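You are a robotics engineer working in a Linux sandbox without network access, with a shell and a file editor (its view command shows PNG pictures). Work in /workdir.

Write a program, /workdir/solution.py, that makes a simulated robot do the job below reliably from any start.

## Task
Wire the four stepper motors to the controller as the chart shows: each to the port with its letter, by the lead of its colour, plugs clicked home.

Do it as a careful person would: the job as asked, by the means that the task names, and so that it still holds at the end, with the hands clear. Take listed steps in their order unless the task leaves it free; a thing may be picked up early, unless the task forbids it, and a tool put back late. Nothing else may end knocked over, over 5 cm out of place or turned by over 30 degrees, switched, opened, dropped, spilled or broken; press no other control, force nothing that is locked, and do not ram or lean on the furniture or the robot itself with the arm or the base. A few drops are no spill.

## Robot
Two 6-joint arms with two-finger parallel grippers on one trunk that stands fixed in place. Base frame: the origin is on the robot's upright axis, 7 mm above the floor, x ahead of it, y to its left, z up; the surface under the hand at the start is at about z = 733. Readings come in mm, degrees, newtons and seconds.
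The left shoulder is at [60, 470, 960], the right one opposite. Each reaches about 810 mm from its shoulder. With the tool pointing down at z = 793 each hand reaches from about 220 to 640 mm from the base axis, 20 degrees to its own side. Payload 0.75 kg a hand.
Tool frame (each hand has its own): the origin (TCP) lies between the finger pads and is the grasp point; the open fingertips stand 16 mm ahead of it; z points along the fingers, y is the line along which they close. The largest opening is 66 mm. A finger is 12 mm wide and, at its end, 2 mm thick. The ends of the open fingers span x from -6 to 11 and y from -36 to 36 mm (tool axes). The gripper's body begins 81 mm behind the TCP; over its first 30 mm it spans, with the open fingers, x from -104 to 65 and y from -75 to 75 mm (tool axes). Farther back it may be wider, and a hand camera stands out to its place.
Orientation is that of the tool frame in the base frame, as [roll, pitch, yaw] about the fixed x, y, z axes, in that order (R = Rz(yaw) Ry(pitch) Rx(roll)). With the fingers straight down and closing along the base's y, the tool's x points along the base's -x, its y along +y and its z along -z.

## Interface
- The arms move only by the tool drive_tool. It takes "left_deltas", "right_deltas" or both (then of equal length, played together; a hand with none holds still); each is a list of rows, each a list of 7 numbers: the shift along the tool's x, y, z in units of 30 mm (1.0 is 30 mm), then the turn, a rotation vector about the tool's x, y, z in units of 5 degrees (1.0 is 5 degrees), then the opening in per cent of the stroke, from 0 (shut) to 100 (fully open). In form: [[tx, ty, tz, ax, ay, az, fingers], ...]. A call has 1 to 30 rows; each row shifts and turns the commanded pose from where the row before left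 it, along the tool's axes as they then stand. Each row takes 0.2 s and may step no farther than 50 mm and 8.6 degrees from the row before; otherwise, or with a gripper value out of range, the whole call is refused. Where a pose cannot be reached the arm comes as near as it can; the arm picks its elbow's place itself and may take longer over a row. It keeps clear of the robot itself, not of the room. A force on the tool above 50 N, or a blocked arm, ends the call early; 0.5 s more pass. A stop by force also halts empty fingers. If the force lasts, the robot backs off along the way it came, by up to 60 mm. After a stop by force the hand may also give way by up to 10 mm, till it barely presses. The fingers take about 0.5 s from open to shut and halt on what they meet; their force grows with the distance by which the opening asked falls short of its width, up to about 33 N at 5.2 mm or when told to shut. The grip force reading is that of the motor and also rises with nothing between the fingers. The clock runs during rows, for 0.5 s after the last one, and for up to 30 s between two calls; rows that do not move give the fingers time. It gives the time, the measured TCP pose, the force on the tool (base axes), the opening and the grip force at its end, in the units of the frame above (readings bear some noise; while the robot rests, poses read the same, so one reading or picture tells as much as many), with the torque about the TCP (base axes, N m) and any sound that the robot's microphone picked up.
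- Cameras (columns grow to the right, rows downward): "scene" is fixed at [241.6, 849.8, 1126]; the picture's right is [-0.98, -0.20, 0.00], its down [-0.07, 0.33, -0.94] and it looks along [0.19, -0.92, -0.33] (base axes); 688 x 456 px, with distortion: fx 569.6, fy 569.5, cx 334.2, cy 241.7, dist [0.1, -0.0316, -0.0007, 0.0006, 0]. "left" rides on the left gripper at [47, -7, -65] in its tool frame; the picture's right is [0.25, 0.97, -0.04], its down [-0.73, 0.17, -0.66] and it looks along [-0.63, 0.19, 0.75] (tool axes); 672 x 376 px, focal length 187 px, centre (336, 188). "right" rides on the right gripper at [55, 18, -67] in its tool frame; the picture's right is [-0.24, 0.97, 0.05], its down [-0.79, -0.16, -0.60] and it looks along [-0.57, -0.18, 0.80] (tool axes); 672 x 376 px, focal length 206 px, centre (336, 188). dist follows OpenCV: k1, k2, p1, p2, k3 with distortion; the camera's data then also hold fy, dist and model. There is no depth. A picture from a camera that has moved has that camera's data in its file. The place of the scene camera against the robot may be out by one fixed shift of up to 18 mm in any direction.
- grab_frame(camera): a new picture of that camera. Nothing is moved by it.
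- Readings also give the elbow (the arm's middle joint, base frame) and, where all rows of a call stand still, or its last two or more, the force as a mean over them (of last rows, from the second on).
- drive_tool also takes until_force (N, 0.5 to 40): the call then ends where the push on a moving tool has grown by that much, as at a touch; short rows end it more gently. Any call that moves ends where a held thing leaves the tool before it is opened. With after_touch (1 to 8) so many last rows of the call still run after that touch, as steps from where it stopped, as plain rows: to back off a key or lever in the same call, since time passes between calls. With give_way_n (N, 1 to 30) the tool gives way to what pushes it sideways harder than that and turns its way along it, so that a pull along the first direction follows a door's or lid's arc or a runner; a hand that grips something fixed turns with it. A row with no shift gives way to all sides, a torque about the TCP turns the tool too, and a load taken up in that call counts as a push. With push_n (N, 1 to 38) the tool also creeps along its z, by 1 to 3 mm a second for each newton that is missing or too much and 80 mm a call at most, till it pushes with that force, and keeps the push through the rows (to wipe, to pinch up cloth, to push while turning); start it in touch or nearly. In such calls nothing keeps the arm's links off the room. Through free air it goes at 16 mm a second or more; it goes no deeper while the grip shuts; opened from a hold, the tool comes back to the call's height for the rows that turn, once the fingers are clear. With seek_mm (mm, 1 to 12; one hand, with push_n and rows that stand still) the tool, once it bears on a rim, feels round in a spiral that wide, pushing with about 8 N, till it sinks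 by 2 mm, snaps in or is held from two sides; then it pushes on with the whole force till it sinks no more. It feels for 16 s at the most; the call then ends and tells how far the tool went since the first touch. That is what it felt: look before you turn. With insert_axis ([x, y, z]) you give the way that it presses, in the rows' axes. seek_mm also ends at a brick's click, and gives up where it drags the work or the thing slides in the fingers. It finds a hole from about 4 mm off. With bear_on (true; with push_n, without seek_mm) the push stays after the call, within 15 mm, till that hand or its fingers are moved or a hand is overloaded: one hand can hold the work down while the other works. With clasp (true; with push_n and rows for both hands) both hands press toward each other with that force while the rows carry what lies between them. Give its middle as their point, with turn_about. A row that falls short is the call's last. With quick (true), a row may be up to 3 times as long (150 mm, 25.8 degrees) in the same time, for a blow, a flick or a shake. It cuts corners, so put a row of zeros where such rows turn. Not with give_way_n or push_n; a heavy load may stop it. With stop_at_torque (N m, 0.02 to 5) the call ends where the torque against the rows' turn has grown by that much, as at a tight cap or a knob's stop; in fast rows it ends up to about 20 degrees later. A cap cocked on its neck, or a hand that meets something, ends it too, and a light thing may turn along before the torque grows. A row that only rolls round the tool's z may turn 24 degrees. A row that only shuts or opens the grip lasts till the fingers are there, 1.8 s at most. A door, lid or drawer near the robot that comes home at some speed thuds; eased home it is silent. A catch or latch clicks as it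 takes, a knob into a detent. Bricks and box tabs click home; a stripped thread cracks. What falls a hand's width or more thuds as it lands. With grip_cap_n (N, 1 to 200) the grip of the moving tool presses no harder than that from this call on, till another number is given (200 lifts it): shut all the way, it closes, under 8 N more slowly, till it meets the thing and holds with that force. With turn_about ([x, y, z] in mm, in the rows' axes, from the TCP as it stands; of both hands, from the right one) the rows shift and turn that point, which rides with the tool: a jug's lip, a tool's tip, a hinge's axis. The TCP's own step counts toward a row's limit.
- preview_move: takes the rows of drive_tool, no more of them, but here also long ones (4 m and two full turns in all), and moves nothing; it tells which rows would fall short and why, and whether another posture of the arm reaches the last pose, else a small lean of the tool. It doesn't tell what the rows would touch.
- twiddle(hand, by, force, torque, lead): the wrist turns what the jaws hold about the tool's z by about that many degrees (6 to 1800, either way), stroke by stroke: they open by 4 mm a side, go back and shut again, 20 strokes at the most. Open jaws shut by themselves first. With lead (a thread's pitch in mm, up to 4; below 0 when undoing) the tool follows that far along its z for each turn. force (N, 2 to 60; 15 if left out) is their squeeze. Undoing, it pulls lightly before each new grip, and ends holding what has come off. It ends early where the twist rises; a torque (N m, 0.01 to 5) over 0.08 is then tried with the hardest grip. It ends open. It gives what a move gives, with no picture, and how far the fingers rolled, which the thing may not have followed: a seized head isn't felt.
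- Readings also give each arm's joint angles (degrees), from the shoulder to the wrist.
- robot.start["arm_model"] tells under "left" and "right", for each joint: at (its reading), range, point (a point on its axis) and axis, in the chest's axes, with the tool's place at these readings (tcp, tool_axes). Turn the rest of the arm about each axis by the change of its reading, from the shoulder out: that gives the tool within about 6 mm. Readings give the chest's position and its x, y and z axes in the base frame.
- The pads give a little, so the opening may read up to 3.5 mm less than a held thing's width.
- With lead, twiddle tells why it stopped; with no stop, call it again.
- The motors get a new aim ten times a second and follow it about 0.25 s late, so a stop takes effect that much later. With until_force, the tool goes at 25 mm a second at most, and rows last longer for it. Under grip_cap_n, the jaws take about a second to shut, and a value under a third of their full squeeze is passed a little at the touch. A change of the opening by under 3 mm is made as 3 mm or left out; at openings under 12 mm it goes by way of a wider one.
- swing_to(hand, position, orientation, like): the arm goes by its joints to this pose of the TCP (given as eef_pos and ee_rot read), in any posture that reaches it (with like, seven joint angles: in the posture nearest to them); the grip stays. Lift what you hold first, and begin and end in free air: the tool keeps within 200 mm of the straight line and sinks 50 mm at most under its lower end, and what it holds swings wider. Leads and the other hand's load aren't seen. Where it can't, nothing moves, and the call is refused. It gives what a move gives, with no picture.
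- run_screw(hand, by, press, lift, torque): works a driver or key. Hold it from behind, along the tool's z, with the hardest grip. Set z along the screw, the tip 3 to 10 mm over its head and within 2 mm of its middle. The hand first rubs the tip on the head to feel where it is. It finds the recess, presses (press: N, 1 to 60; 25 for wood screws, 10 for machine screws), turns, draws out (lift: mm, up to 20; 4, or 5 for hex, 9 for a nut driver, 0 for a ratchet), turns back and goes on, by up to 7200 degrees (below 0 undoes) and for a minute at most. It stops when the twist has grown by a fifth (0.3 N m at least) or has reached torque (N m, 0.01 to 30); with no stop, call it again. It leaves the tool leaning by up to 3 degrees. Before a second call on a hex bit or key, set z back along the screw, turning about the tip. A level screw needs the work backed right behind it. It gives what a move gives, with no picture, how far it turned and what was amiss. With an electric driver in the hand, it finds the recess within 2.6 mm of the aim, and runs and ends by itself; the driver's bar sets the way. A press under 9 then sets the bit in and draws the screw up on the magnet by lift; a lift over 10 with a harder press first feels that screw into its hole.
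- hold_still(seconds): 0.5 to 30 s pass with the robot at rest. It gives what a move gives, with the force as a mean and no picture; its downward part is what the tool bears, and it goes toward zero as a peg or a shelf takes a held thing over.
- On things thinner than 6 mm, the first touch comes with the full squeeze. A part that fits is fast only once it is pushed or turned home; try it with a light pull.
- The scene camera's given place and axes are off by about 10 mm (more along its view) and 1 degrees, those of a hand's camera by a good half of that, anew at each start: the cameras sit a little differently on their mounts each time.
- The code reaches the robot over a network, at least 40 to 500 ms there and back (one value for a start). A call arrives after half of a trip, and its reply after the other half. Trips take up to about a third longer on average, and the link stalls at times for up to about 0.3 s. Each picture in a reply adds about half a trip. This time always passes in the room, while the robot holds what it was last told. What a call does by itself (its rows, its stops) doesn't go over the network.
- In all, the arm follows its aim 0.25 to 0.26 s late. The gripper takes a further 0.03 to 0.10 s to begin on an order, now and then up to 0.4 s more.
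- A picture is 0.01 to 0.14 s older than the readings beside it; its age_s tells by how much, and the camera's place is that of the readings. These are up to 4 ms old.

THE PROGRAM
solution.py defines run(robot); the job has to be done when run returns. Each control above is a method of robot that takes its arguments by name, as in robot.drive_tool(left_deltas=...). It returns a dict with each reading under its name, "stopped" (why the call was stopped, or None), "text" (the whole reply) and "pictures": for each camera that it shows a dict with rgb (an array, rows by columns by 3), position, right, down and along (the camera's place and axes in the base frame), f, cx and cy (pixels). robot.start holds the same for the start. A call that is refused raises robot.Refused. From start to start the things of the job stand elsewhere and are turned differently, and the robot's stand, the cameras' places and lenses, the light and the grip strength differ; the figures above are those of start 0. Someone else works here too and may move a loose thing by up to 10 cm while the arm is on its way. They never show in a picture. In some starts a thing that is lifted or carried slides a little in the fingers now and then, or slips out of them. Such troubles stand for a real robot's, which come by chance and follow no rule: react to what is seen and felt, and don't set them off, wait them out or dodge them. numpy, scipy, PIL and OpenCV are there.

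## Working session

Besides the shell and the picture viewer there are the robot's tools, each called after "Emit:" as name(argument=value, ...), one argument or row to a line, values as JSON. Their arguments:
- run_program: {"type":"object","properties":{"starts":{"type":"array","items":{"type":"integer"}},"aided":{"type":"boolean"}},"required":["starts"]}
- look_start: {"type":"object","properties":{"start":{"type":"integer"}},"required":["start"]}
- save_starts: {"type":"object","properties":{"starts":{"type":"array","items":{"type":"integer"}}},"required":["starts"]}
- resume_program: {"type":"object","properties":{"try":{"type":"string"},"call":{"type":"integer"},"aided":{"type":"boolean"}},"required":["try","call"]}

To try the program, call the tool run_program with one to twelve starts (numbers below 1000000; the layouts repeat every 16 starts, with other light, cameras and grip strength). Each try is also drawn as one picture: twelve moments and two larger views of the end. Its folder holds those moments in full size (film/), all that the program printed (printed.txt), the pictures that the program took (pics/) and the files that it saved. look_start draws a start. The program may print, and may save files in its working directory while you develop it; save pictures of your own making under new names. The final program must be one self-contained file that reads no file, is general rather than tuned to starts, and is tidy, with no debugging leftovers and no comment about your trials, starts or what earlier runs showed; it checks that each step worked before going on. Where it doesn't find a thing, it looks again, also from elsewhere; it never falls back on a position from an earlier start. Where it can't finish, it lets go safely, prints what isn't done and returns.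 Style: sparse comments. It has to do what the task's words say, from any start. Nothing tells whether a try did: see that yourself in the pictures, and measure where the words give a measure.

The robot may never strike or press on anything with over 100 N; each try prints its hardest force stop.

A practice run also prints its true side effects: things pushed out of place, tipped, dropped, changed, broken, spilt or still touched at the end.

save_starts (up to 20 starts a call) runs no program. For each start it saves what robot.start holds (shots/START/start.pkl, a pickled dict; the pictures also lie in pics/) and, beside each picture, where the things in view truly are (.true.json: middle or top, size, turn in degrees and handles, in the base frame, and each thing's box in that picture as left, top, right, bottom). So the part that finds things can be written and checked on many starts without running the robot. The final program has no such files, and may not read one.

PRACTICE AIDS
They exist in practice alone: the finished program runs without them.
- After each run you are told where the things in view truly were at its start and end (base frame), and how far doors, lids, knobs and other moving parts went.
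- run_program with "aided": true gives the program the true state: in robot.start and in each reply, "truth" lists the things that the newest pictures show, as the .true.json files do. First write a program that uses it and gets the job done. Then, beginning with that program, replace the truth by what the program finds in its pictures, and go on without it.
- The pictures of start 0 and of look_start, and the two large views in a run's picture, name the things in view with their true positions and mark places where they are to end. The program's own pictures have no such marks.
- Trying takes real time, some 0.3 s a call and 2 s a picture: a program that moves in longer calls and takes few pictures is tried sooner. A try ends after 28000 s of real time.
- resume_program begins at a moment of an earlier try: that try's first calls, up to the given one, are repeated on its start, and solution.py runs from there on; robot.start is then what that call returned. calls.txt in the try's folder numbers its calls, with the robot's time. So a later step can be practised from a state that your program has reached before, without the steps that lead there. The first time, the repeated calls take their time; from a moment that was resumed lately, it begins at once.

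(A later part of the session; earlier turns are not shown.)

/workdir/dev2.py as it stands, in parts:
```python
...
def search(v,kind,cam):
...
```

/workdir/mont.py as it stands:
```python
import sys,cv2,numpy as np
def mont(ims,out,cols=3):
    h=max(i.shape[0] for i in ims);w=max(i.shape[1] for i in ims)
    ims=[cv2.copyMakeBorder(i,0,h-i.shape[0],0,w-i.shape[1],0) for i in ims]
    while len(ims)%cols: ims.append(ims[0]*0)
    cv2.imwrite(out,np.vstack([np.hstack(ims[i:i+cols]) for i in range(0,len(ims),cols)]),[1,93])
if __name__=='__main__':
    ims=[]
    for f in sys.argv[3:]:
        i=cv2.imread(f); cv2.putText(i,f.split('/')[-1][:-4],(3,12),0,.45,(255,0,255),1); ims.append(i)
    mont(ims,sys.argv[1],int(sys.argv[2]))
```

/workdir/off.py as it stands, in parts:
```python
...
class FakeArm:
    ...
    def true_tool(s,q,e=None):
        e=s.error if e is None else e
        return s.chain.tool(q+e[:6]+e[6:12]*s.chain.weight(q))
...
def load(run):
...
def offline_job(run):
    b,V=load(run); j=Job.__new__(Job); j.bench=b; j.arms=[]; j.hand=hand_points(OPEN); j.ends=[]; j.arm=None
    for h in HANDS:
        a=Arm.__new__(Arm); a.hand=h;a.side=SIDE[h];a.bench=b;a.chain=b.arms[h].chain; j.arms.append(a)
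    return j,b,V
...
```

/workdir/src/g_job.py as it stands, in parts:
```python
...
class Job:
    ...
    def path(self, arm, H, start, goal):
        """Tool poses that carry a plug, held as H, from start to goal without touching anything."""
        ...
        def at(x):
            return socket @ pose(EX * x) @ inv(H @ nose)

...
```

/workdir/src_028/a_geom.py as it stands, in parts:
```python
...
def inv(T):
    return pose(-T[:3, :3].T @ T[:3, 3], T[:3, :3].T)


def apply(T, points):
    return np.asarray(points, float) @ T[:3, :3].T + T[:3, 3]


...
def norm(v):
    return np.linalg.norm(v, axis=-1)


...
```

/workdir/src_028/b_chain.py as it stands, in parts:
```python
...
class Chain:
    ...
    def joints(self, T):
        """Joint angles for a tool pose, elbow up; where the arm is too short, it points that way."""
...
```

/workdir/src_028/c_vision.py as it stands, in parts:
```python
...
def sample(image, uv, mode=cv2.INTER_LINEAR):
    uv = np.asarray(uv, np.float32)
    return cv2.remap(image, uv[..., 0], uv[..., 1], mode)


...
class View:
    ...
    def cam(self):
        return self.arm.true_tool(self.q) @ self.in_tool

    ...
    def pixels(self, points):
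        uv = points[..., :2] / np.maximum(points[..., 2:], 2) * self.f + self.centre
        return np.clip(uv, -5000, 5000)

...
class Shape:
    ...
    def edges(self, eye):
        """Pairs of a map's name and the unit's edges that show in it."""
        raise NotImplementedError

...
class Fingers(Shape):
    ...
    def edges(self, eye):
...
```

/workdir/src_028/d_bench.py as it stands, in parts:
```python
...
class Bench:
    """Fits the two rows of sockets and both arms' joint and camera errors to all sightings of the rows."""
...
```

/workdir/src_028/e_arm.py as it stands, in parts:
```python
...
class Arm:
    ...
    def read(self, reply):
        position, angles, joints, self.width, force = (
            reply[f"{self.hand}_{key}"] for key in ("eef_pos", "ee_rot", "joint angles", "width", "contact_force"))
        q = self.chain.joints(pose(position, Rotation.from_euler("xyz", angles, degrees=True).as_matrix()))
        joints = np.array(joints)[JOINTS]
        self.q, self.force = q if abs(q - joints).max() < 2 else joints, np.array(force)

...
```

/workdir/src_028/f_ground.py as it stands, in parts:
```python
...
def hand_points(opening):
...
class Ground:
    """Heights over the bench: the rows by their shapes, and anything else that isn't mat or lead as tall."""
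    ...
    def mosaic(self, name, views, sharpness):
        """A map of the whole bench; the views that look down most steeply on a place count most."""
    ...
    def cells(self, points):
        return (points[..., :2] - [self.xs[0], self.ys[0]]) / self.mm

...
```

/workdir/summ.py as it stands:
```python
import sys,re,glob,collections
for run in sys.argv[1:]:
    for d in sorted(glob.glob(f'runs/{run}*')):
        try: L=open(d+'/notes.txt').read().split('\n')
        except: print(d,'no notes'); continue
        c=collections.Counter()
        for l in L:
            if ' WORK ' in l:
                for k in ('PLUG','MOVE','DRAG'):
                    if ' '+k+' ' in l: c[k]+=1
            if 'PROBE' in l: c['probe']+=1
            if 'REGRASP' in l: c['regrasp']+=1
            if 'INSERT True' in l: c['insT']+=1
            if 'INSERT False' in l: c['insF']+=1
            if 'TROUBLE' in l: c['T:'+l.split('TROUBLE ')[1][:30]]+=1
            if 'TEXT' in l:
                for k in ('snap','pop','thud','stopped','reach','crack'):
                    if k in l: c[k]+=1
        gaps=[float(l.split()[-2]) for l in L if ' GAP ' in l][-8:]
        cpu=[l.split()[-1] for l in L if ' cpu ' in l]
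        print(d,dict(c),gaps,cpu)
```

Emit:
run_program(
  starts=[107,59,75],
  aided=true,
)

```text
start 107: the program ran to its end; ended at 1863 s after 1063 calls; force stops 1, the hardest at 52 N; side effects: none; picture: runs/029_start107/film.png
truly, at the start (base frame, mm): green motor lead middle [363.0, 137.0, 745.0]; green motor plug middle [309.0, 373.0, 750.0], turned 1.0 degrees; green motor plug middle [423.0, -99.0, 750.0], turned -172.0 degrees; yellow motor lead middle [362.0, 47.0, 746.0]; yellow motor plug middle [346.0, 292.0, 750.0], turned 1.0 degrees; yellow motor plug middle [423.0, -195.0, 750.0], turned -165.0 degrees; blue motor lead middle [496.0, 42.0, 745.0]; blue motor plug middle [421.0, 247.0, 750.0], turned 68.0 degrees; blue motor plug middle [523.0, -167.0, 750.0], turned -113.0 degrees; red motor lead middle [541.0, 82.0, 745.0]; red motor plug middle [437.0, 286.0, 750.0], turned 51.0 degrees; red motor plug middle [557.0, -152.0, 750.0], turned 177.0 degrees; dropper bottle middle [317.0, 460.0, 794.0], turned -84.0 degrees; dusting brush middle [251.0, 533.0, 795.0], turned -60.0 degrees
truly, at the end (base frame, mm): green motor lead middle [426.0, 160.0, 755.0]; green motor plug middle [543.0, 241.0, 772.0], turned -84.0 degrees; green motor plug middle [562.0, 81.0, 772.0], turned -82.0 degrees; yellow motor lead middle [380.0, 143.0, 750.0]; yellow motor plug middle [537.0, 284.0, 772.0], turned -80.0 degrees; yellow motor plug middle [420.0, -28.0, 750.0], turned -78.0 degrees; blue motor lead middle [490.0, 115.0, 757.0]; blue motor plug middle [548.0, 197.0, 772.0], turned -83.0 degrees; blue motor plug middle [577.0, -47.0, 773.0], turned -86.0 degrees; red motor lead middle [449.0, 156.0, 754.0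]; red motor plug middle [532.0, 327.0, 772.0], turned -80.0 degrees; red motor plug middle [569.0, 17.0, 772.0], turned -84.0 degrees; dropper bottle middle [317.0, 460.0, 794.0], turned -84.0 degrees; dusting brush middle [251.0, 533.0, 795.0], turned -60.0 degrees; grease pot middle [257.0, 591.0, 774.0], turned -43.0 degrees; cleaning caddy middle [436.0, 599.0, 762.0], turned -92.0 degrees
blue lead to E of the controller: the left arm was stopped (stopped in row 24 (left hand): the force on the tool passed its limit at 52 N (the readings are from after the stop); the commanded pose is now the measured one)
Not done: yellow lead to Y of the motors

start 59: the program ran to its end; ended at 769 s after 479 calls; force stops 0; side effects: none; picture: runs/029_start59/film.png
truly, at the start (base frame, mm): green motor lead middle [363.0, 137.0, 745.0]; green motor plug middle [308.0, 374.0, 750.0], turned 2.0 degrees; green motor plug middle [423.0, -99.0, 750.0], turned -172.0 degrees; yellow motor lead middle [362.0, 46.0, 746.0]; yellow motor plug middle [346.0, 291.0, 750.0], turned 1.0 degrees; yellow motor plug middle [423.0, -195.0, 750.0], turned -165.0 degrees; blue motor lead middle [495.0, 43.0, 745.0]; blue motor plug middle [421.0, 247.0, 750.0], turned 68.0 degrees; blue motor plug middle [526.0, -153.0, 750.0], turned -101.0 degrees; red motor lead middle [540.0, 85.0, 745.0]; red motor plug middle [437.0, 286.0, 750.0], turned 50.0 degrees; red motor plug middle [557.0, -145.0, 750.0], turned -177.0 degrees; dropper bottle middle [317.0, 460.0, 794.0], turned -84.0 degrees; dusting brush middle [251.0, 533.0, 795.0], turned -60.0 degrees; grease pot middle [257.0, 591.0, 774.0], turned -43.0 degrees
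truly, at the end (base frame, mm): green motor lead middle [426.0, 153.0, 756.0]; green motor plug middle [543.0, 241.0, 772.0], turned -84.0 degrees; green motor plug middle [562.0, 81.0, 773.0], turned -81.0 degrees; yellow motor lead middle [488.0, 79.0, 764.0]; yellow motor plug middle [538.0, 285.0, 772.0], turned -83.0 degrees; yellow motor plug middle [585.0, -112.0, 773.0], turned -85.0 degrees; blue motor lead middle [457.0, 88.0, 753.0]; blue motor plug middle [548.0, 197.0, 772.0], turned -84.0 degrees; blue motor plug middle [577.0, -48.0, 772.0], turned -83.0 degrees; red motor lead middle [455.0, 148.0, 753.0]; red motor plug middle [533.0, 329.0, 772.0], turned -83.0 degrees; red motor plug middle [569.0, 16.0, 772.0], turned -82.0 degrees; dropper bottle middle [317.0, 460.0, 794.0], turned -84.0 degrees; dusting brush middle [251.0, 533.0, 795.0], turned -60.0 degrees; grease pot middle [257.0, 591.0, 774.0], turned -43.0 degrees; cleaning caddy middle [436.0, 599.0, 762.0], turned -92.0 degrees
All eight plugs are home.

start 75: the program ran to its end; ended at 1197 s after 738 calls; force stops 0; side effects: none; picture: runs/029_start75/film.png
truly, at the start (base frame, mm): green motor lead middle [363.0, 137.0, 745.0]; green motor plug middle [309.0, 373.0, 750.0], turned 1.0 degrees; green motor plug middle [424.0, -99.0, 750.0], turned -172.0 degrees; yellow motor lead middle [362.0, 46.0, 746.0]; yellow motor plug middle [347.0, 291.0, 750.0], turned -1.0 degrees; yellow motor plug middle [423.0, -195.0, 750.0], turned -165.0 degrees; blue motor lead middle [497.0, 41.0, 745.0]; blue motor plug middle [421.0, 247.0, 750.0], turned 68.0 degrees; blue motor plug middle [521.0, -174.0, 750.0], turned -118.0 degrees; red motor lead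 middle [542.0, 82.0, 745.0]; red motor plug middle [437.0, 286.0, 750.0], turned 51.0 degrees; red motor plug middle [556.0, -153.0, 750.0], turned 176.0 degrees; dropper bottle middle [317.0, 460.0, 794.0], turned -84.0 degrees
truly, at the end (base frame, mm): green motor lead middle [427.0, 155.0, 754.0]; green motor plug middle [543.0, 241.0, 772.0], turned -84.0 degrees; green motor plug middle [562.0, 81.0, 772.0], turned -83.0 degrees; yellow motor lead middle [490.0, 78.0, 760.0]; yellow motor plug middle [538.0, 285.0, 772.0], turned -82.0 degrees; yellow motor plug middle [585.0, -112.0, 773.0], turned -84.0 degrees; blue motor lead middle [497.0, 120.0, 754.0]; blue motor plug middle [548.0, 197.0, 773.0], turned -82.0 degrees; blue motor plug middle [576.0, -47.0, 772.0], turned -87.0 degrees; red motor lead middle [450.0, 155.0, 754.0]; red motor plug middle [533.0, 328.0, 772.0], turned -81.0 degrees; red motor plug middle [569.0, 17.0, 773.0], turned -84.0 degrees; dropper bottle middle [317.0, 460.0, 794.0], turned -84.0 degrees; dusting brush middle [251.0, 533.0, 795.0], turned -60.0 degrees; grease pot middle [257.0, 591.0, 774.0], turned -43.0 degrees; bed glue stick middle [252.0, 702.0, 789.0], turned -97.0 degrees
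red lead to X of the motors: the fingers didn't get its cord alone
blue lead to E of the controller: the fingers didn't get its plug alone
blue lead to E of the controller: the fingers didn't get its plug alone
All eight plugs are home.
```

```bash
cd /workdir && python3 summ.py 029; for s in 107 59 75; do echo == $s; grep -E "WORK|CHECK|TROUBLE|INSERT|^ *[0-9.]+ #[0-9]+ \[" runs/029_start$s/notes.txt | cut -c1-200 | head -62; done
```

```text
runs/029_start107 {'DRAG': 4, 'MOVE': 3, 'PLUG': 31, 'snap': 7, 'probe': 9, 'insT': 7, 'stopped': 1, 'T:the left arm was stopped (stop': 1} [1.02, 0.4, 0.21, 0.07, 0.16, -0.15, 0.93, 0.98] ['79.93']
runs/029_start59 {'MOVE': 4, 'PLUG': 8, 'probe': 8, 'snap': 8, 'insT': 8, 'regrasp': 1} [0.32, 0.21, 0.73, -1.68, 0.84, 0.33, 0.33, 0.49] ['35.05']
runs/029_start75 {'DRAG': 4, "T:the fingers didn't get its cor": 1, 'MOVE': 11, 'PLUG': 10, 'probe': 8, 'snap': 8, 'insT': 8, "T:the fingers didn't get its plu": 2} [0.35, 1.17, 0.24, 0.09, 0.44, 0.15, 0.45, 0.71] ['53.93']
== 107
  56.6 #20 [-0.06 -0.05  0.26  1.07  1.29 -1.09  0.    0.02 -0.02  0.05 -0.13 -0.01  5.54 -3.37  7.29 -0.41 -0.42  0.22] [542.67 268.74 768.     7.21   0.99 576.91 -11.22 768.75   7.22   0.99] 739.87 
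 129.6 #50 [ 1.35  0.57 -0.01 -3.4   0.54  2.11  0.   -0.01 -0.02  0.09 -0.05  0.   -7.47  4.13 -0.96  0.11  0.18 -0.41] [548.2  263.71 768.34   6.67   0.98 580.27 -14.63 768.49   6.66   0.98] 739.92 
 157.9 #63 WORK red lead to X of the motors [ 549.35 -164.97  746.91] -92.39 DRAG None None
 185.7 #80 WORK red lead to X of the motors [ 525.04 -141.43  746.91] -69.48 DRAG None None
 226.5 #96 WORK red lead to X of the motors [ 503.08 -109.58  746.91] -62.43 MOVE right 10
 263.9 #118 WORK red lead to X of the motors [461.43 -59.8  746.91] -16.44 PLUG right 45
 286.4 #133 CHECK True 7.43 [  53.87   67.52   42.42  -48.27   43.74 -105.73] 45.9 [14.16  1.17 25.33]
 306.6 #146 INSERT True 8.65 [  53.91   67.46   42.42  -48.25   43.89 -105.78]
 322.7 #154 WORK red lead to X of the controller [454.22 354.95 746.91] 104.43 PLUG left 40
 348.0 #167 CHECK True 14.46 [ 24.84  30.32 117.62 -96.56  20.46 -54.87] 40.3 [14.13 -0.51 26.21]
 385.4 #192 INSERT True 6.33 [ 24.76  29.78 118.37 -97.95  20.02 -52.43]
 400.4 #200 WORK blue lead to E of the motors [ 526.81 -176.61  746.91] -27.38 PLUG right 40
 422.1 #214 CHECK True 12.4 [  47.93   57.33   60.52  -44.69   36.23 -108.89] 40.26 [13.56  0.91 22.63]
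 444.3 #228 INSERT True 8.83 [  47.66   56.72   61.53  -44.25   35.06 -110.22]
 459.6 #236 WORK blue lead to E of the controller [404.07 257.96 746.91] 156.56 DRAG False False
 491.7 #252 WORK blue lead to E of the controller [401.79 205.36 746.91] -170.99 DRAG False False
 522.3 #270 WORK blue lead to E of the controller [465.05  97.76 746.91] -150.55 MOVE left 10
 585.0 #292 TROUBLE the left arm was stopped (stopped in row 24 (left hand): the force on the tool passed its limit at 52 N (the readings are from after the stop); the commanded pose is now the measur
 600.1 #298 WORK blue lead to E of the controller [461.79  53.27 746.91] -40.47 PLUG left 45
 625.3 #313 CHECK True 21.55 [ 40.16  41.6   97.47 -76.92  32.24 -65.45] 45.69 [12.46  0.12 22.28]
 648.6 #327 INSERT True 9.0 [ 39.97  41.33  98.   -78.02  31.38 -62.7 ]
 660.5 #334 WORK green lead to Z of the controller [305.1  385.87 746.91] 91.18 PLUG left 40
 685.2 #348 CHECK True 20.24 [ 34.74  36.75 104.07 -73.17  26.24 -72.05] 40.37 [14.29  0.28 22.91]
 707.8 #362 INSERT True 9.95 [ 34.    36.34 105.07 -76.04  23.88 -69.11]
 723.8 #370 WORK green lead to Z of the motors [ 429.13 -135.2   746.91] -74.99 MOVE right 25
 760.2 #393 WORK green lead to Z of the motors [466.15 -73.16 746.91] -30.88 PLUG left 40
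 789.5 #408 CHECK True 13.43 [ 47.33  54.82  64.97 -45.12  44.99 -95.82] 40.43 [11.73  0.52 23.46]
 828.5 #433 INSERT True 9.88 [ 47.21  55.43  63.62 -43.29  45.8  -95.77]
 843.6 #441 WORK yellow lead to Y of the motors [ 418.34 -202.91  746.91] -74.22 PLUG right 45
 868.1 #456 CHECK False 17.33 [ 43.22  49.38  80.24 -68.5   24.93 -87.47] 45.08 [13.85  1.46 24.26]
 881.9 #465 WORK yellow lead to Y of the motors [ 509.72 -120.48  746.91] -3.66 PLUG right 45
 902.9 #479 CHECK False 17.26 [ 43.06  49.4   79.96 -67.94  24.8  -88.32] 45.05 [12.21  1.41 23.86]
 917.5 #488 WORK yellow lead to Y of the motors [500.72 -65.27 746.91] 10.53 PLUG right 45
 939.2 #502 CHECK False 17.3 [ 42.99  49.42  80.15 -68.76  24.46 -87.75] 45.23 [12.29  1.4  23.36]
 953.8 #511 WORK yellow lead to Y of the motors [ 471.54 -121.15  746.91] 0.45 PLUG right 45
 975.7 #525 CHECK False 17.23 [ 43.33  49.64  79.85 -69.12  25.6  -86.34] 45.49 [12.52  0.75 23.68]
 995.4 #535 WORK yellow lead to Y of the controller [346.48 299.02 746.91] 99.33 PLUG left 40
1020.1 #549 CHECK True 16.72 [ 30.14  33.36 111.29 -82.26  22.72 -65.46] 39.59 [17.16 -0.28 23.98]
1039.6 #562 INSERT True 7.26 [ 30.32  33.34 112.04 -85.31  22.93 -62.77]
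1054.7 #570 WORK yellow lead to Y of the motors [461.93 -92.7  746.91] -41.55 PLUG right 45
1077.0 #584 CHECK False 17.28 [ 43.17  49.4   80.06 -68.32  25.   -87.68] 45.13 [12.8   1.31 24.13]
1091.2 #593 WORK yellow lead to Y of the motors [ 494.42 -128.08  746.91] -37.9 PLUG right 45
1114.6 #608 CHECK False 17.47 [ 43.01  49.19  80.8  -69.92  24.01 -86.87] 45.36 [13.43  1.67 24.2 ]
1128.9 #617 WORK yellow lead to Y of the motors [ 435.83 -123.9   746.91] -22.63 PLUG right 45
1150.7 #631 CHECK False 17.33 [ 42.98  49.29  80.25 -68.38  24.42 -88.19] 45.08 [12.49  1.37 23.92]
1164.8 #640 WORK yellow lead to Y of the motors [498.55 -63.34 746.91] 16.55 PLUG right 45
1186.8 #654 CHECK False 17.43 [ 43.3   49.17  80.66 -69.12  24.99 -86.69] 45.19 [14.34  0.96 25.38]
1202.0 #663 WORK yellow lead to Y of the motors [462.55 -22.7  746.91] 11.17 PLUG right 45
1224.5 #677 CHECK False 17.28 [ 43.42  49.43  80.04 -68.39  25.72 -86.83] 45.18 [13.57  0.74 24.91]
1238.9 #686 WORK yellow lead to Y of the motors [ 421.18 -105.23  746.91] -11.82 PLUG right 45
1260.7 #700 CHECK False 17.49 [ 42.91  49.06  80.87 -69.78  23.78 -87.29] 45.34 [12.67  1.61 24.5 ]
1275.8 #709 WORK yellow lead to Y of the motors [ 470.23 -119.31  746.91] -13.8 PLUG right 45
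1296.9 #723 CHECK False 17.43 [ 42.76  49.05  80.66 -68.45  23.62 -88.79] 44.96 [12.6   1.47 24.13]
1311.8 #732 WORK yellow lead to Y of the motors [424.27 -28.64 746.91] 8.3 PLUG right 45
1336.0 #747 CHECK False 17.29 [ 43.59  49.47  80.09 -69.27  26.12 -85.6 ] 45.52 [13.38  0.61 25.34]
1350.2 #756 WORK yellow lead to Y of the motors [463.69 -84.71 746.91] 5.49 PLUG right 45
1372.5 #770 CHECK False 17.33 [ 42.97  49.32  80.23 -68.24  24.39 -88.36] 45.02 [12.74  1.34 23.74]
1387.8 #779 WORK yellow lead to Y of the motors [ 387.29 -133.81  746.91] -35.66 PLUG right 45
1408.8 #792 CHECK False 17.4 [ 43.03  49.15  80.51 -68.3   24.34 -88.27] 44.95 [13.51  1.57 24.65]
1423.4 #801 WORK yellow lead to Y of the motors [ 506.15 -110.51  746.91] 2.34 PLUG right 45
1445.2 #815 CHECK False 17.38 [ 43.    49.28  80.46 -68.99  24.23 -87.71] 45.18 [13.06  1.64 23.91]
1461.0 #824 WORK yellow lead to Y of the motors [ 381.68 -105.46  746.91] -16.27 PLUG right 45
== 59
  51.6 #20 [-0.06  0.18  0.04  1.18  1.36 -0.99  0.    0.01 -0.    0.03 -0.05 -0.   -4.27  2.58 -0.47 -0.41  0.12  0.99] [542.76 268.26 768.57   7.28   0.98 577.15 -10.75 769.25   7.16   0.98] 740.41 
 116.8 #49 [ 1.36  0.55  0.15 -3.45  0.54  1.95  0.   -0.02 -0.03  0.14 -0.08  0.01 -1.19  0.51 -3.02 -0.26 -0.23 -0.46] [547.78 264.16 769.09   6.66   0.98 580.   -13.83 769.25   6.67   0.98] 740.67 
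 140.7 #62 WORK red lead to X of the controller [423.67 295.01 747.62] 139.25 MOVE left 10
 174.3 #85 WORK red lead to X of the controller [449.26 303.3  747.62] 118.43 PLUG left 28
 196.6 #99 CHECK True 13.09 [  21.53   30.36  109.91  -38.73   19.09 -115.11] 27.52 [18.53 -0.47 19.51]
 215.9 #113 INSERT True 8.97 [  21.4    30.39  109.41  -36.     19.71 -117.64]
 230.1 #121 WORK blue lead to E of the motors [ 530.21 -161.55  747.62] -15.46 PLUG right 40
 247.8 #135 CHECK True 12.34 [  47.93   57.32   60.48  -44.74   36.26 -108.89] 40.24 [14.02  0.41 22.05]
 267.0 #149 INSERT True 9.39 [  48.08   57.67   59.74  -44.73   37.13 -109.35]
 275.3 #156 WORK red lead to X of the motors [ 533.1  -112.04  747.62] -83.17 MOVE right 10
 324.4 #180 WORK red lead to X of the motors [432.08 -56.26 747.62] -46.95 MOVE right 25
 349.1 #199 WORK red lead to X of the motors [503.99 -68.28 747.62] -25.9 PLUG right 45
 377.2 #221 CHECK True 4.34 [  53.41   68.55   40.8   -46.69   43.5  -108.09] 45.25 [15.85  0.98 19.4 ]
 396.2 #235 INSERT True 8.19 [  53.19   68.22   40.76  -44.64   43.86 -109.98]
 410.2 #243 WORK blue lead to E of the controller [392.07 368.5  747.62] 138.78 PLUG left 28
 436.0 #259 CHECK True 19.37 [  35.48   40.83   88.6   -30.83   33.05 -113.84] 27.76 [18.22 -1.34 18.89]
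 456.1 #273 INSERT True 8.63 [  34.85   40.37   88.76  -27.5    32.52 -115.75]
 466.6 #280 WORK green lead to Z of the controller [304.1  388.37 747.62] 92.22 PLUG left 40
 486.7 #294 CHECK True 19.96 [ 34.68  36.87 104.19 -74.67  25.96 -70.89] 40.73 [14.17 -0.71 21.9 ]
 510.2 #309 INSERT True 9.56 [ 34.36  36.8  103.49 -70.99  25.4  -70.68]
 523.9 #317 WORK green lead to Z of the motors [ 428.63 -131.18  747.62] -76.46 MOVE right 25
 552.3 #338 WORK green lead to Z of the motors [465.61 -73.6  747.62] -30.72 PLUG left 40
 576.2 #352 CHECK True 13.63 [ 47.39  54.4   65.66 -45.06  44.58 -95.84] 40.29 [12.96 -0.23 24.88]
 596.0 #366 INSERT True 9.51 [ 46.89  54.32  64.83 -41.93  44.59 -96.41]
 609.1 #374 WORK yellow lead to Y of the motors [ 418.69 -203.04  747.62] -74.34 PLUG right 40
 629.5 #389 CHECK True 16.54 [  42.59   49.46   77.29  -54.04   26.69 -101.64] 40.69 [15.73  0.61 23.22]
 645.4 #402 INSERT True 8.8 [  42.36   49.23   77.28  -52.23   26.56 -104.42]
 658.8 #410 WORK yellow lead to Y of the controller [344.55 292.69 747.62] 103.83 PLUG left 40
 680.1 #424 CHECK True 16.46 [ 29.9   33.4  111.23 -83.03  22.46 -65.08] 39.75 [16.11 -0.4  22.97]
 703.7 #439 INSERT True 9.49 [ 29.32  33.14 111.13 -81.32  20.98 -65.25]
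== 75
  51.9 #20 [-0.05  0.07  0.1   1.2   1.34 -1.02  0.    0.01  0.    0.01 -0.   -0.    4.14 -0.22  4.76  0.09 -0.2   0.09] [543.19 269.84 768.98   7.28   0.98 577.3  -10.63 770.19   7.15   0.98] 741.08 
 116.6 #50 [  1.35   0.41   0.17  -3.45   0.54   2.04   0.    -0.01  -0.02   0.07  -0.1    0.    -1.37   2.45 -10.66   0.09   0.11  -0.78] [547.34 264.6  769.54   6.71   0.98 579.8  -13.4  769.67   6.
 143.7 #64 WORK red lead to X of the motors [ 548.94 -164.94  748.12] -94.53 DRAG None None
 156.3 #73 TROUBLE the fingers didn't get its cord alone
 163.5 #78 WORK red lead to X of the motors [ 549.54 -163.58  748.12] -96.07 DRAG None None
 188.5 #96 WORK red lead to X of the motors [ 529.91 -136.54  748.12] -69.49 MOVE right 5
 233.5 #120 WORK red lead to X of the motors [455.67 -77.45 748.12] -26.49 MOVE right 10
 267.4 #144 WORK red lead to X of the controller [436.02 322.19 748.12] 119.96 PLUG left 34
 291.7 #160 CHECK True 10.35 [ 22.84  30.19 114.07 -69.71  16.35 -84.  ] 33.92 [16.72 -1.24 20.59]
 311.8 #174 INSERT True 8.81 [ 22.34  30.   113.81 -65.58  15.45 -86.97]
 325.3 #182 WORK blue lead to E of the motors [ 522.38 -185.31  748.12] -33.82 PLUG right 40
 344.8 #198 CHECK True 12.36 [  47.99   57.26   60.51  -44.61   36.53 -108.83] 40.12 [14.4   0.15 23.  ]
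 363.3 #212 INSERT True 8.32 [  47.59   56.59   61.69  -43.65   34.91 -110.52]
 377.4 #220 WORK blue lead to E of the controller [404.16 257.38 748.12] 156.3 DRAG False False
 406.1 #237 WORK blue lead to E of the controller [395.67 197.61 748.12] -174.41 MOVE left 10
 441.6 #258 WORK blue lead to E of the controller [373.6  149.75 748.12] -167.08 PLUG left 28
 459.7 #269 TROUBLE the fingers didn't get its plug alone
 468.5 #274 WORK blue lead to E of the controller [373.47 149.11 748.12] -166.69 PLUG left 28
 486.3 #286 TROUBLE the fingers didn't get its plug alone
 496.9 #291 WORK green lead to Z of the controller [304.27 388.04 748.12] 91.79 PLUG left 40
 518.2 #306 CHECK True 20.24 [ 34.78  36.56 103.89 -71.14  26.24 -73.75] 39.8 [15.27 -0.68 23.36]
 538.0 #320 INSERT True 9.52 [ 33.82  36.23 103.66 -67.18  24.07 -77.16]
 551.6 #328 WORK green lead to Z of the motors [ 419.35 -113.61  748.12] -83.15 MOVE right 10
 581.3 #349 WORK green lead to Z of the motors [ 365.73 -115.58  748.12] -57.74 PLUG left 40
 607.3 #364 CHECK True 13.6 [ 47.41  54.72  65.49 -45.07  44.58 -95.6 ] 40.23 [14.7  -0.44 22.76]
 627.3 #378 INSERT True 8.88 [ 46.89  54.3   65.3  -42.09  44.11 -97.53]
 640.6 #386 WORK yellow lead to Y of the motors [ 419.27 -205.2   748.12] -75.12 PLUG right 40
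 662.1 #401 CHECK True 16.33 [  42.56   49.61   76.39  -51.63   27.76 -103.58] 39.94 [15.27  0.08 23.65]
 680.8 #415 INSERT True 9.38 [  42.14   49.27   76.9   -50.62   26.42 -105.01]
 694.0 #423 WORK yellow lead to Y of the controller [365.67 285.47 748.12] 92.65 PLUG left 40
 714.5 #437 CHECK True 16.17 [ 29.82  33.27 111.74 -85.72  22.17 -63.21] 40.26 [15.51 -1.17 23.09]
 734.5 #451 INSERT True 9.36 [ 29.37  33.16 111.96 -86.78  21.08 -61.14]
 748.3 #459 WORK red lead to X of the motors [451.59 -71.88 748.12] -76.85 MOVE right 10
 789.9 #481 WORK red lead to X of the motors [427.97 -46.4  748.12] -47.1 MOVE right 25
 818.1 #502 WORK red lead to X of the motors [463.63 -72.62 748.12] -41.34 PLUG left 45
 842.6 #517 CHECK True 3.77 [ 52.11  68.74  39.41 -44.95  55.27 -99.26] 45.6 [13.45 -0.48 22.98]
 859.3 #530 INSERT True 8.57 [ 52.04  68.15  40.28 -44.58  54.62 -98.31]
 868.3 #537 WORK blue lead to E of the controller [374.56 135.59 748.12] -154.73 DRAG False False
 893.1 #555 WORK blue lead to E of the controller [381.11  13.62 748.12] -121.42 MOVE left 5
 927.5 #576 WORK blue lead to E of the controller [367.35  -9.82 748.12] -66.88 MOVE right 10
 971.0 #599 WORK blue lead to E of the controller [340.09 -18.65 748.12] -70.27 MOVE right 25
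1015.8 #623 WORK blue lead to E of the controller [330.76 -10.31 748.12] -63.49 MOVE right 25
1056.6 #645 WORK blue lead to E of the controller [332.83 -54.35 748.12] -58.73 MOVE right 25
1085.6 #667 WORK blue lead to E of the controller [364.91 -53.68 748.12] -48.22 PLUG left 34
1112.7 #684 CHECK True 20.32 [ 37.27  40.43  92.39 -47.57  30.42 -96.  ] 34.57 [14.81 -0.83 20.62]
1132.4 #698 INSERT True 9.01 [ 37.18  40.59  91.76 -45.45  30.89 -96.24]
```

```bash
cd /workdir && cat > t51.py <<'E'
from off import *
ims=[]
for s in sys.argv[1:]:
    run='runs/'+s
    j,b,V=offline_job(run); notes=open(run+'/notes.txt').read(); m=re.search(r'#(\d+) edges.*',notes); ne=int(m[1]); print(m[0])
    Vs=[v for v in V if v.n<=ne and v.cam[2,2]<-.3]
    g=Ground(b,Vs); H=b.log['ground']
    a=cv2.applyColorMap(np.uint8(np.clip(H+20+10*(g.inland>0),0,170)*1.5),cv2.COLORMAP_VIRIDIS)
    f=cv2.cvtColor(np.uint8(g.mosaic('flat',Vs,4)*255),cv2.COLOR_GRAY2BGR)
    votes=total=0
    for v in Vs:
        sight=v.cam[:3,3]-g.grid; w=v.at('clear',g.grid)*(sight[...,2]/norm(sight))**4
        votes=votes+w[...,None]*sample(np.float32(v.rgb[...,::-1]),v.pixels(apply(inv(v.cam),g.grid))); total=total+w
    c=np.uint8(np.clip(1.5*votes/(total[...,None]+1e-4),0,255))
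    ims.append(np.hstack([cv2.resize(np.ascontiguousarray(x.transpose(1,0,2)[::-1,::-1][:190]),None,fx=1.3,fy=1.3) for x in (a,f,c)]))
cv2.imwrite('v/m.jpg',np.vstack(ims),[1,90])
E
python3 t51.py 029_start107 029_start59 029_start75; awk '$2>="#270" && $2<="#298" && length($2)==4' runs/029_start107/notes.txt | grep -v "  plug" | cut -c1-220
```

```text
#60 edges -299.15 -347.81
#60 edges -299.22 -348.75
#61 edges -299.2 -369.27
 522.3 #270 WORK blue lead to E of the controller [465.05  97.76 746.91] -150.55 MOVE left 10
 536.6 #275 roll 75.03
 542.8 #279   up 10 [ 0.96 -0.23 11.31] [-12.1   9.2   3. ]
 544.1 #280   up 5 [-0.34  0.    5.02] [-8.8  7.4  3.2]
 545.4 #281   down 1 [-0.75 -0.98 -0.23] [0.2 0.7 4.4]
 546.6 #282   down 3 [-0.75 -0.98 -0.23] [-8.   5.8  7.4]
 548.3 #283 width 13.22 clearance 0
 585.0 #292 TEXT ['stopped in row 24 (left hand): the force on the tool passed its limit at 52 N (the readings are from after the stop); the commanded pose is now the measured one']
 585.0 #292 TROUBLE the left arm was stopped (stopped in row 24 (left hand): the force on the tool passed its limit at 52 N (the readings are from after the stop); the commanded pose is now the measured one)
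 600.1 #298 WORK blue lead to E of the controller [461.79  53.27 746.91] -40.47 PLUG left 45
```

View /workdir/v/m.jpg

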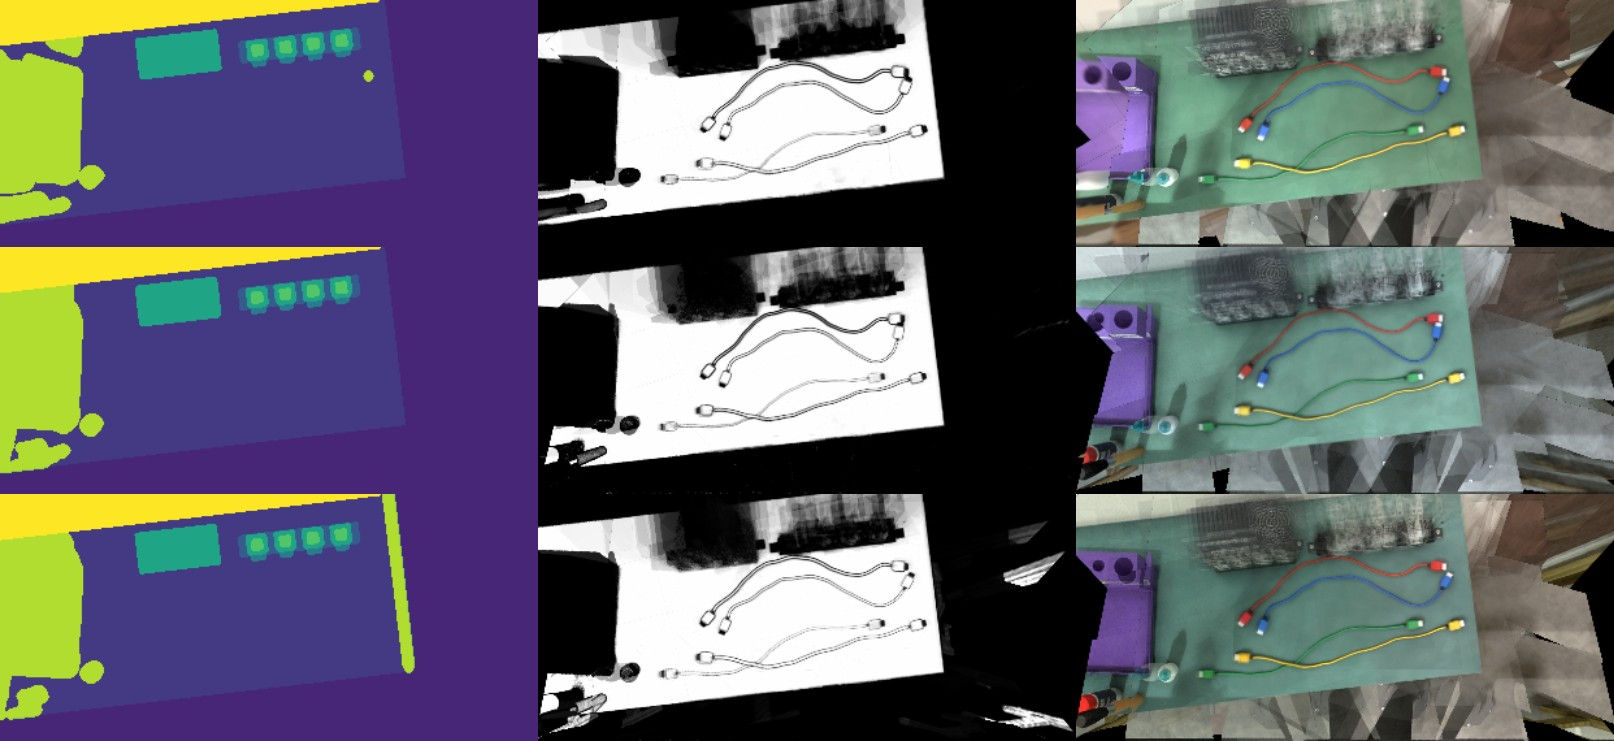

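```bash
cd /workdir && cat > t52.py <<'E'
from off import *
import os
out={}
for run in sorted(glob.glob('runs/0*_start*')):
    s=run.split('start')[1]
    try:
        notes=open(run+'/notes.txt').read(); ne=int(re.search(r'#(\d+) edges.*',notes)[1])
        if not os.path.exists(run+'/log.pkl'): continue
    except Exception: continue
    out[s]=(run,ne)
D={}
for s,(run,ne) in out.items():
    try:
        b,V=load(run)
    except Exception as e: print(run,e); continue
    Vs=[v for v in V if v.n<=ne]; b.x=Vs[-1].x.copy()
    Vs=[v for v in Vs if v.cam[2,2]<-.3]
    g=Ground(b,Vs)
    things={t['name']:t for v in V for t in v.truth or [] if 'motor' not in t['name']}
    D[s]=dict(run=run,flat=g.mosaic('flat',Vs,4),x=b.x.copy(),things=things,heights=g.heights,inland=np.float32(g.inland))
pickle.dump(D,open('flats.pkl','wb')); print(len(D),sorted(map(int,D)))
E
time python3 t52.py; cat > t53.py <<'E'
from off import *
D=pickle.load(open('flats.pkl','rb')); ims=[]
for s in sorted(D,key=lambda s:(int(s)%16,int(s))):
    d=D[s]; g=Ground.__new__(Ground)
    a=cv2.applyColorMap(np.uint8(np.clip(d['heights']+20+20*(d['inland']>0),0,170)*1.5),cv2.COLORMAP_VIRIDIS)
    for n,t in d['things'].items():
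        if 'caddy' not in n: cv2.circle(a,tuple(g.cells(np.array(t['centre'])).round().astype(int).tolist()),int(round(min(t['size'][:2])/6)),(0,0,255),1)
    a=np.ascontiguousarray(a.transpose(1,0,2)[::-1,::-1][:185,:390]); a=cv2.resize(a,None,fx=.7,fy=.7,interpolation=cv2.INTER_AREA); cv2.putText(a,s,(235,120),0,.5,(255,255,255),1); ims.append(a)
while len(ims)%6: ims.append(ims[0]*0)
cv2.imwrite('v/m.jpg',np.vstack([np.hstack(ims[i:i+6]) for i in range(0,len(ims),6)]),[1,90])
print({n:t['size'] for n,t in d['things'].items()})
E
python3 t53.py
```

```text
48 [0, 1, 2, 3, 4, 5, 6, 7, 8, 9, 10, 11, 12, 13, 14, 15, 16, 18, 21, 22, 24, 27, 32, 33, 34, 35, 36, 37, 38, 39, 40, 41, 42, 43, 44, 45, 46, 47, 49, 52, 53, 55, 56, 57, 58, 59, 75, 107]
{'dusting brush': [26.0, 26.0, 109.0], 'dropper bottle': [33.0, 33.0, 107.0], 'grease pot': [37.0, 37.0, 65.0], 'bed glue stick': [27.0, 27.0, 97.0], 'cleaning caddy': [207.0, 263.0, 41.0]}
real	3m30.853s
user	3m26.964s
sys	0m4.222s
```

View /workdir/v/m.jpg

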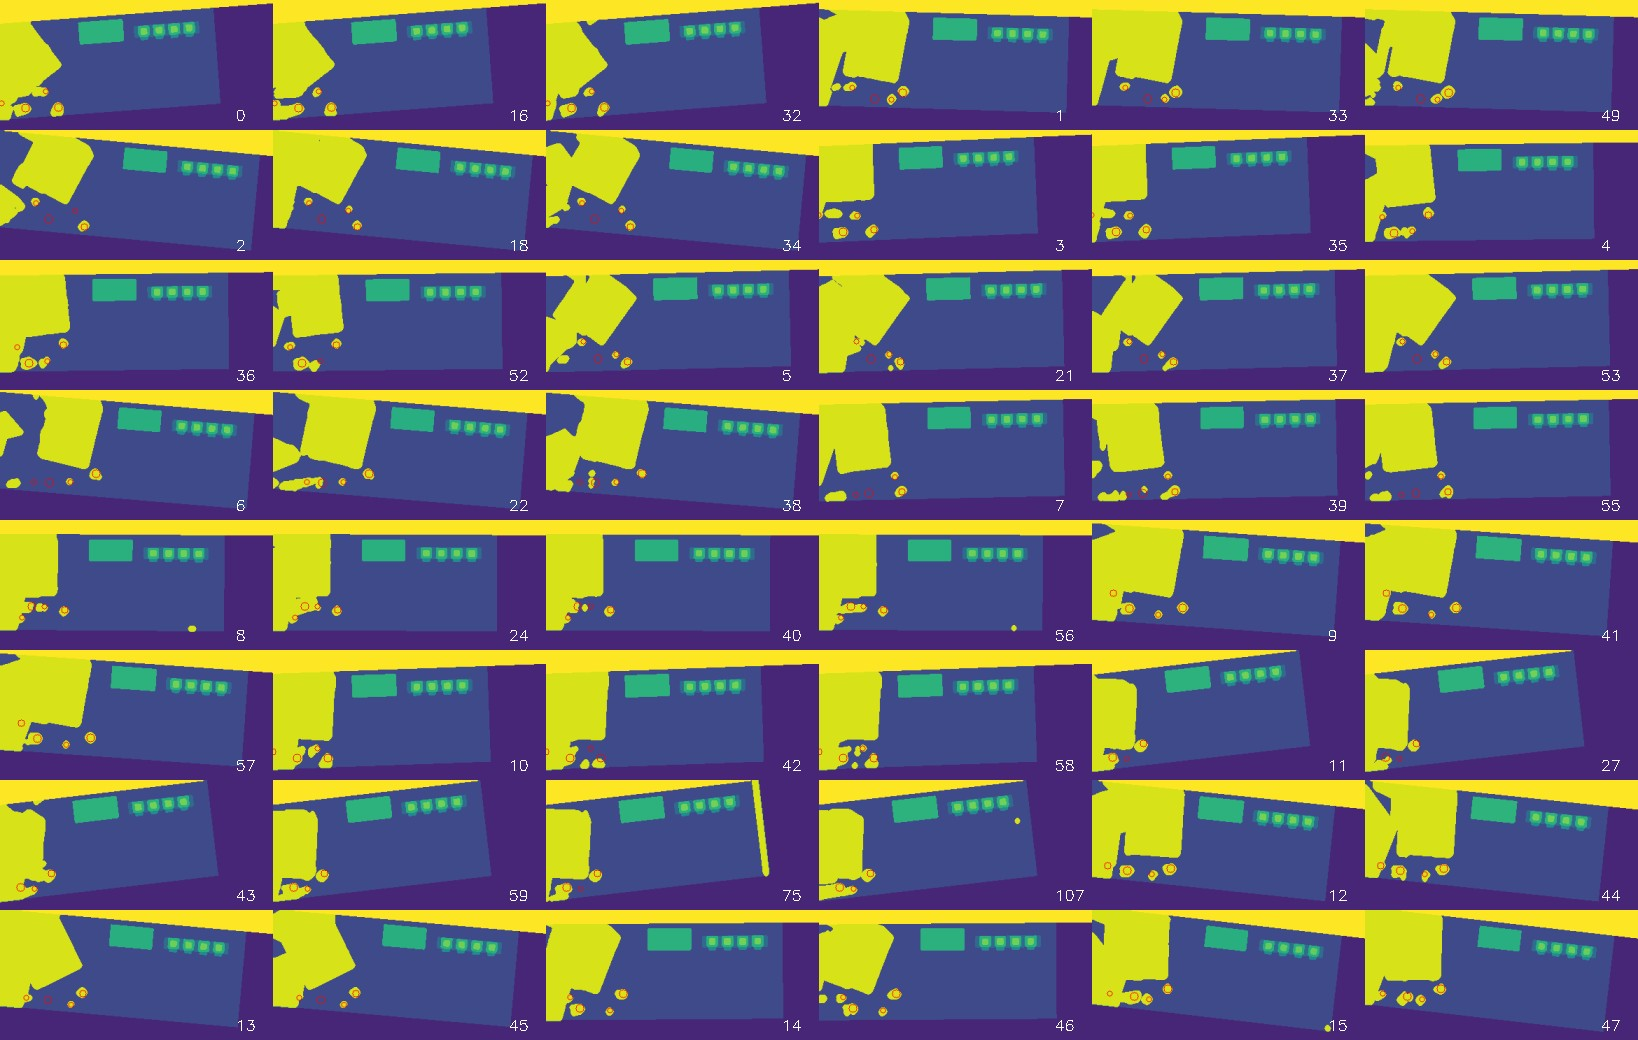

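```bash
cd /workdir && cat > t54.py <<'E'
from off import *
run='runs/'+sys.argv[1]; a,c=map(int,sys.argv[2].split('-'))
j,b,V=offline_job(run); A={x.hand:x for x in j.arms}
print('height',b.height, A['left'].chain.range.T)
for m in b.log['moves']:
    if a<=m['n']<=c:
        arm=A[m['hand']]; T=arm.true_tool(m['q']); low=apply(T,hand_points(m['width']))[:,2].min()-b.height
        print(m['n'],round(m['t'],1),m['hand'][0],'q',m['q'].round(0),'aim',arm.chain.joints(m['aim']).round(0),'tcp',T[:3,3].round(0),'low %.0f'%low,'F',m['force'].round(0),'w',m['width'])
E
python3 t54.py 029_start107 283-298; python3 - <<'E'
from off import *
D=pickle.load(open('flats.pkl','rb')); o=[]
for s,d in D.items():
    b=Bench(); b.x=d['x']
    o.append(min((round(apply(inv(b.frame),t['centre'])[1]),round(apply(inv(b.frame),t['centre'])[0]),n,s) for n,t in d['things'].items()))
print(sorted(o)[::3])
E
```

```text
height 739.9096194245953 [[-175. -104.    2. -175. -105. -175.]
 [ 175.   70.  178.  175.  126.  175.]]
283 548.3 l q [36. 58. 53. 13. 72. 63.] aim [36. 58. 54. 13. 71. 63.] tcp [479. 108. 756.] low 0 F [-8.  7.  8.] w 13.0
284 549.9 l q [35. 57. 48. 12. 79. 61.] aim [35. 55. 48. 12. 79. 61.] tcp [492. 115. 798.] low 42 F [ 0. -1. -4.] w 12.8
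285 556.9 l q [ 43.  51.  58.   0.  68. -59.] aim [ 43.  50.  59.   0.  68. -59.] tcp [469.  84. 799.] low 43 F [ 13. -11.  -3.] w 12.8
286 561.1 l q [  47.   49.   63.   -6.   62. -123.] aim [  47.   47.   63.   -6.   62. -124.] tcp [457.  67. 800.] low 44 F [ 12. -11.  -4.] w 12.8
287 562.2 l q [  46.   50.   60.   -5.   64. -125.] aim [  46.   50.   60.   -5.   63. -125.] tcp [466.  69. 804.] low 48 F [-10.  11.   2.] w 12.8
288 569.2 l q [30. 51. 72. 55. 56.  7.] aim [30. 49. 74. 55. 55.  7.] tcp [466.  71. 786.] low 29 F [11. -6. -6.] w 12.8
289 575.3 l q [ 33.  44. 101. 116.  31. 121.] aim [ 33.  43. 101. 117.  32. 121.] tcp [466.  78. 773.] low 17 F [ 7. -3. -8.] w 13.0
290 577.0 l q [ 33.  44. 101. 116.  32. 121.] aim [ 33.  43. 101. 117.  32. 121.] tcp [466.  78. 774.] low 5 F [ 6. -4. -7.] w 43.8
291 579.2 l q [ 30.  42. 105. 117.  35. 118.] aim [ 29.  41. 106. 118.  35. 117.] tcp [461. 105. 773.] low 5 F [ 6. -4. -6.] w 43.8
292 585.0 l q [29. 48. 85. 60. 53. 27.] aim [ 30.  49.  75.  44.  56. -18.] tcp [434.  99. 766.] low 5 F [ 4. -3.  2.] w 44.0
293 586.5 l q [29. 48. 85. 60. 53. 27.] aim [29. 48. 85. 60. 53. 27.] tcp [434.  99. 766.] low 4 F [ 5. -1. -0.] w 44.0
294 588.4 l q [27. 42. 87. 58. 56. 29.] aim [27. 41. 87. 58. 57. 30.] tcp [438. 115. 803.] low 41 F [10. -5. -7.] w 43.8
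295 590.2 l q [26. 33. 85. 53. 63. 39.] aim [27. 32. 85. 53. 64. 40.] tcp [438. 116. 889.] low 128 F [-0. -0. -6.] w 43.8
296 597.2 l q [ 46.  28.  83.  -0.  54. -88.] aim [ 46.  27.  83.  -0.  55. -89.] tcp [422.  96. 891.] low 130 F [ 9. -9. -1.] w 43.8
297 600.1 l q [  51.   25.   91.  -18.   45. -131.] aim [  52.   24.   91.  -18.   45. -132.] tcp [417.  89. 893.] low 138 F [ 6. -9. -3.] w 43.8
[(304, -222, 'dropper bottle', '41'), (306, -204, 'dropper bottle', '22'), (326, -216, 'dropper bottle', '13'), (327, -229, 'dropper bottle', '44'), (337, -212, 'dropper bottle', '56'), (340, -186, 'dropper bottle', '46'), (347, -263, 'dropper bottle', '32'), (348, -268, 'dropper bottle', '7'), (351, -263, 'dropper bottle', '5'), (352, -263, 'dropper bottle', '37'), (355, -254, 'dropper bottle', '3'), (358, -256, 'dropper bottle', '35'), (360, -206, 'dropper bottle', '27'), (361, -188, 'dropper bottle', '36'), (362, -188, 'dropper bottle', '4'), (373, -265, 'dropper bottle', '18')]
```

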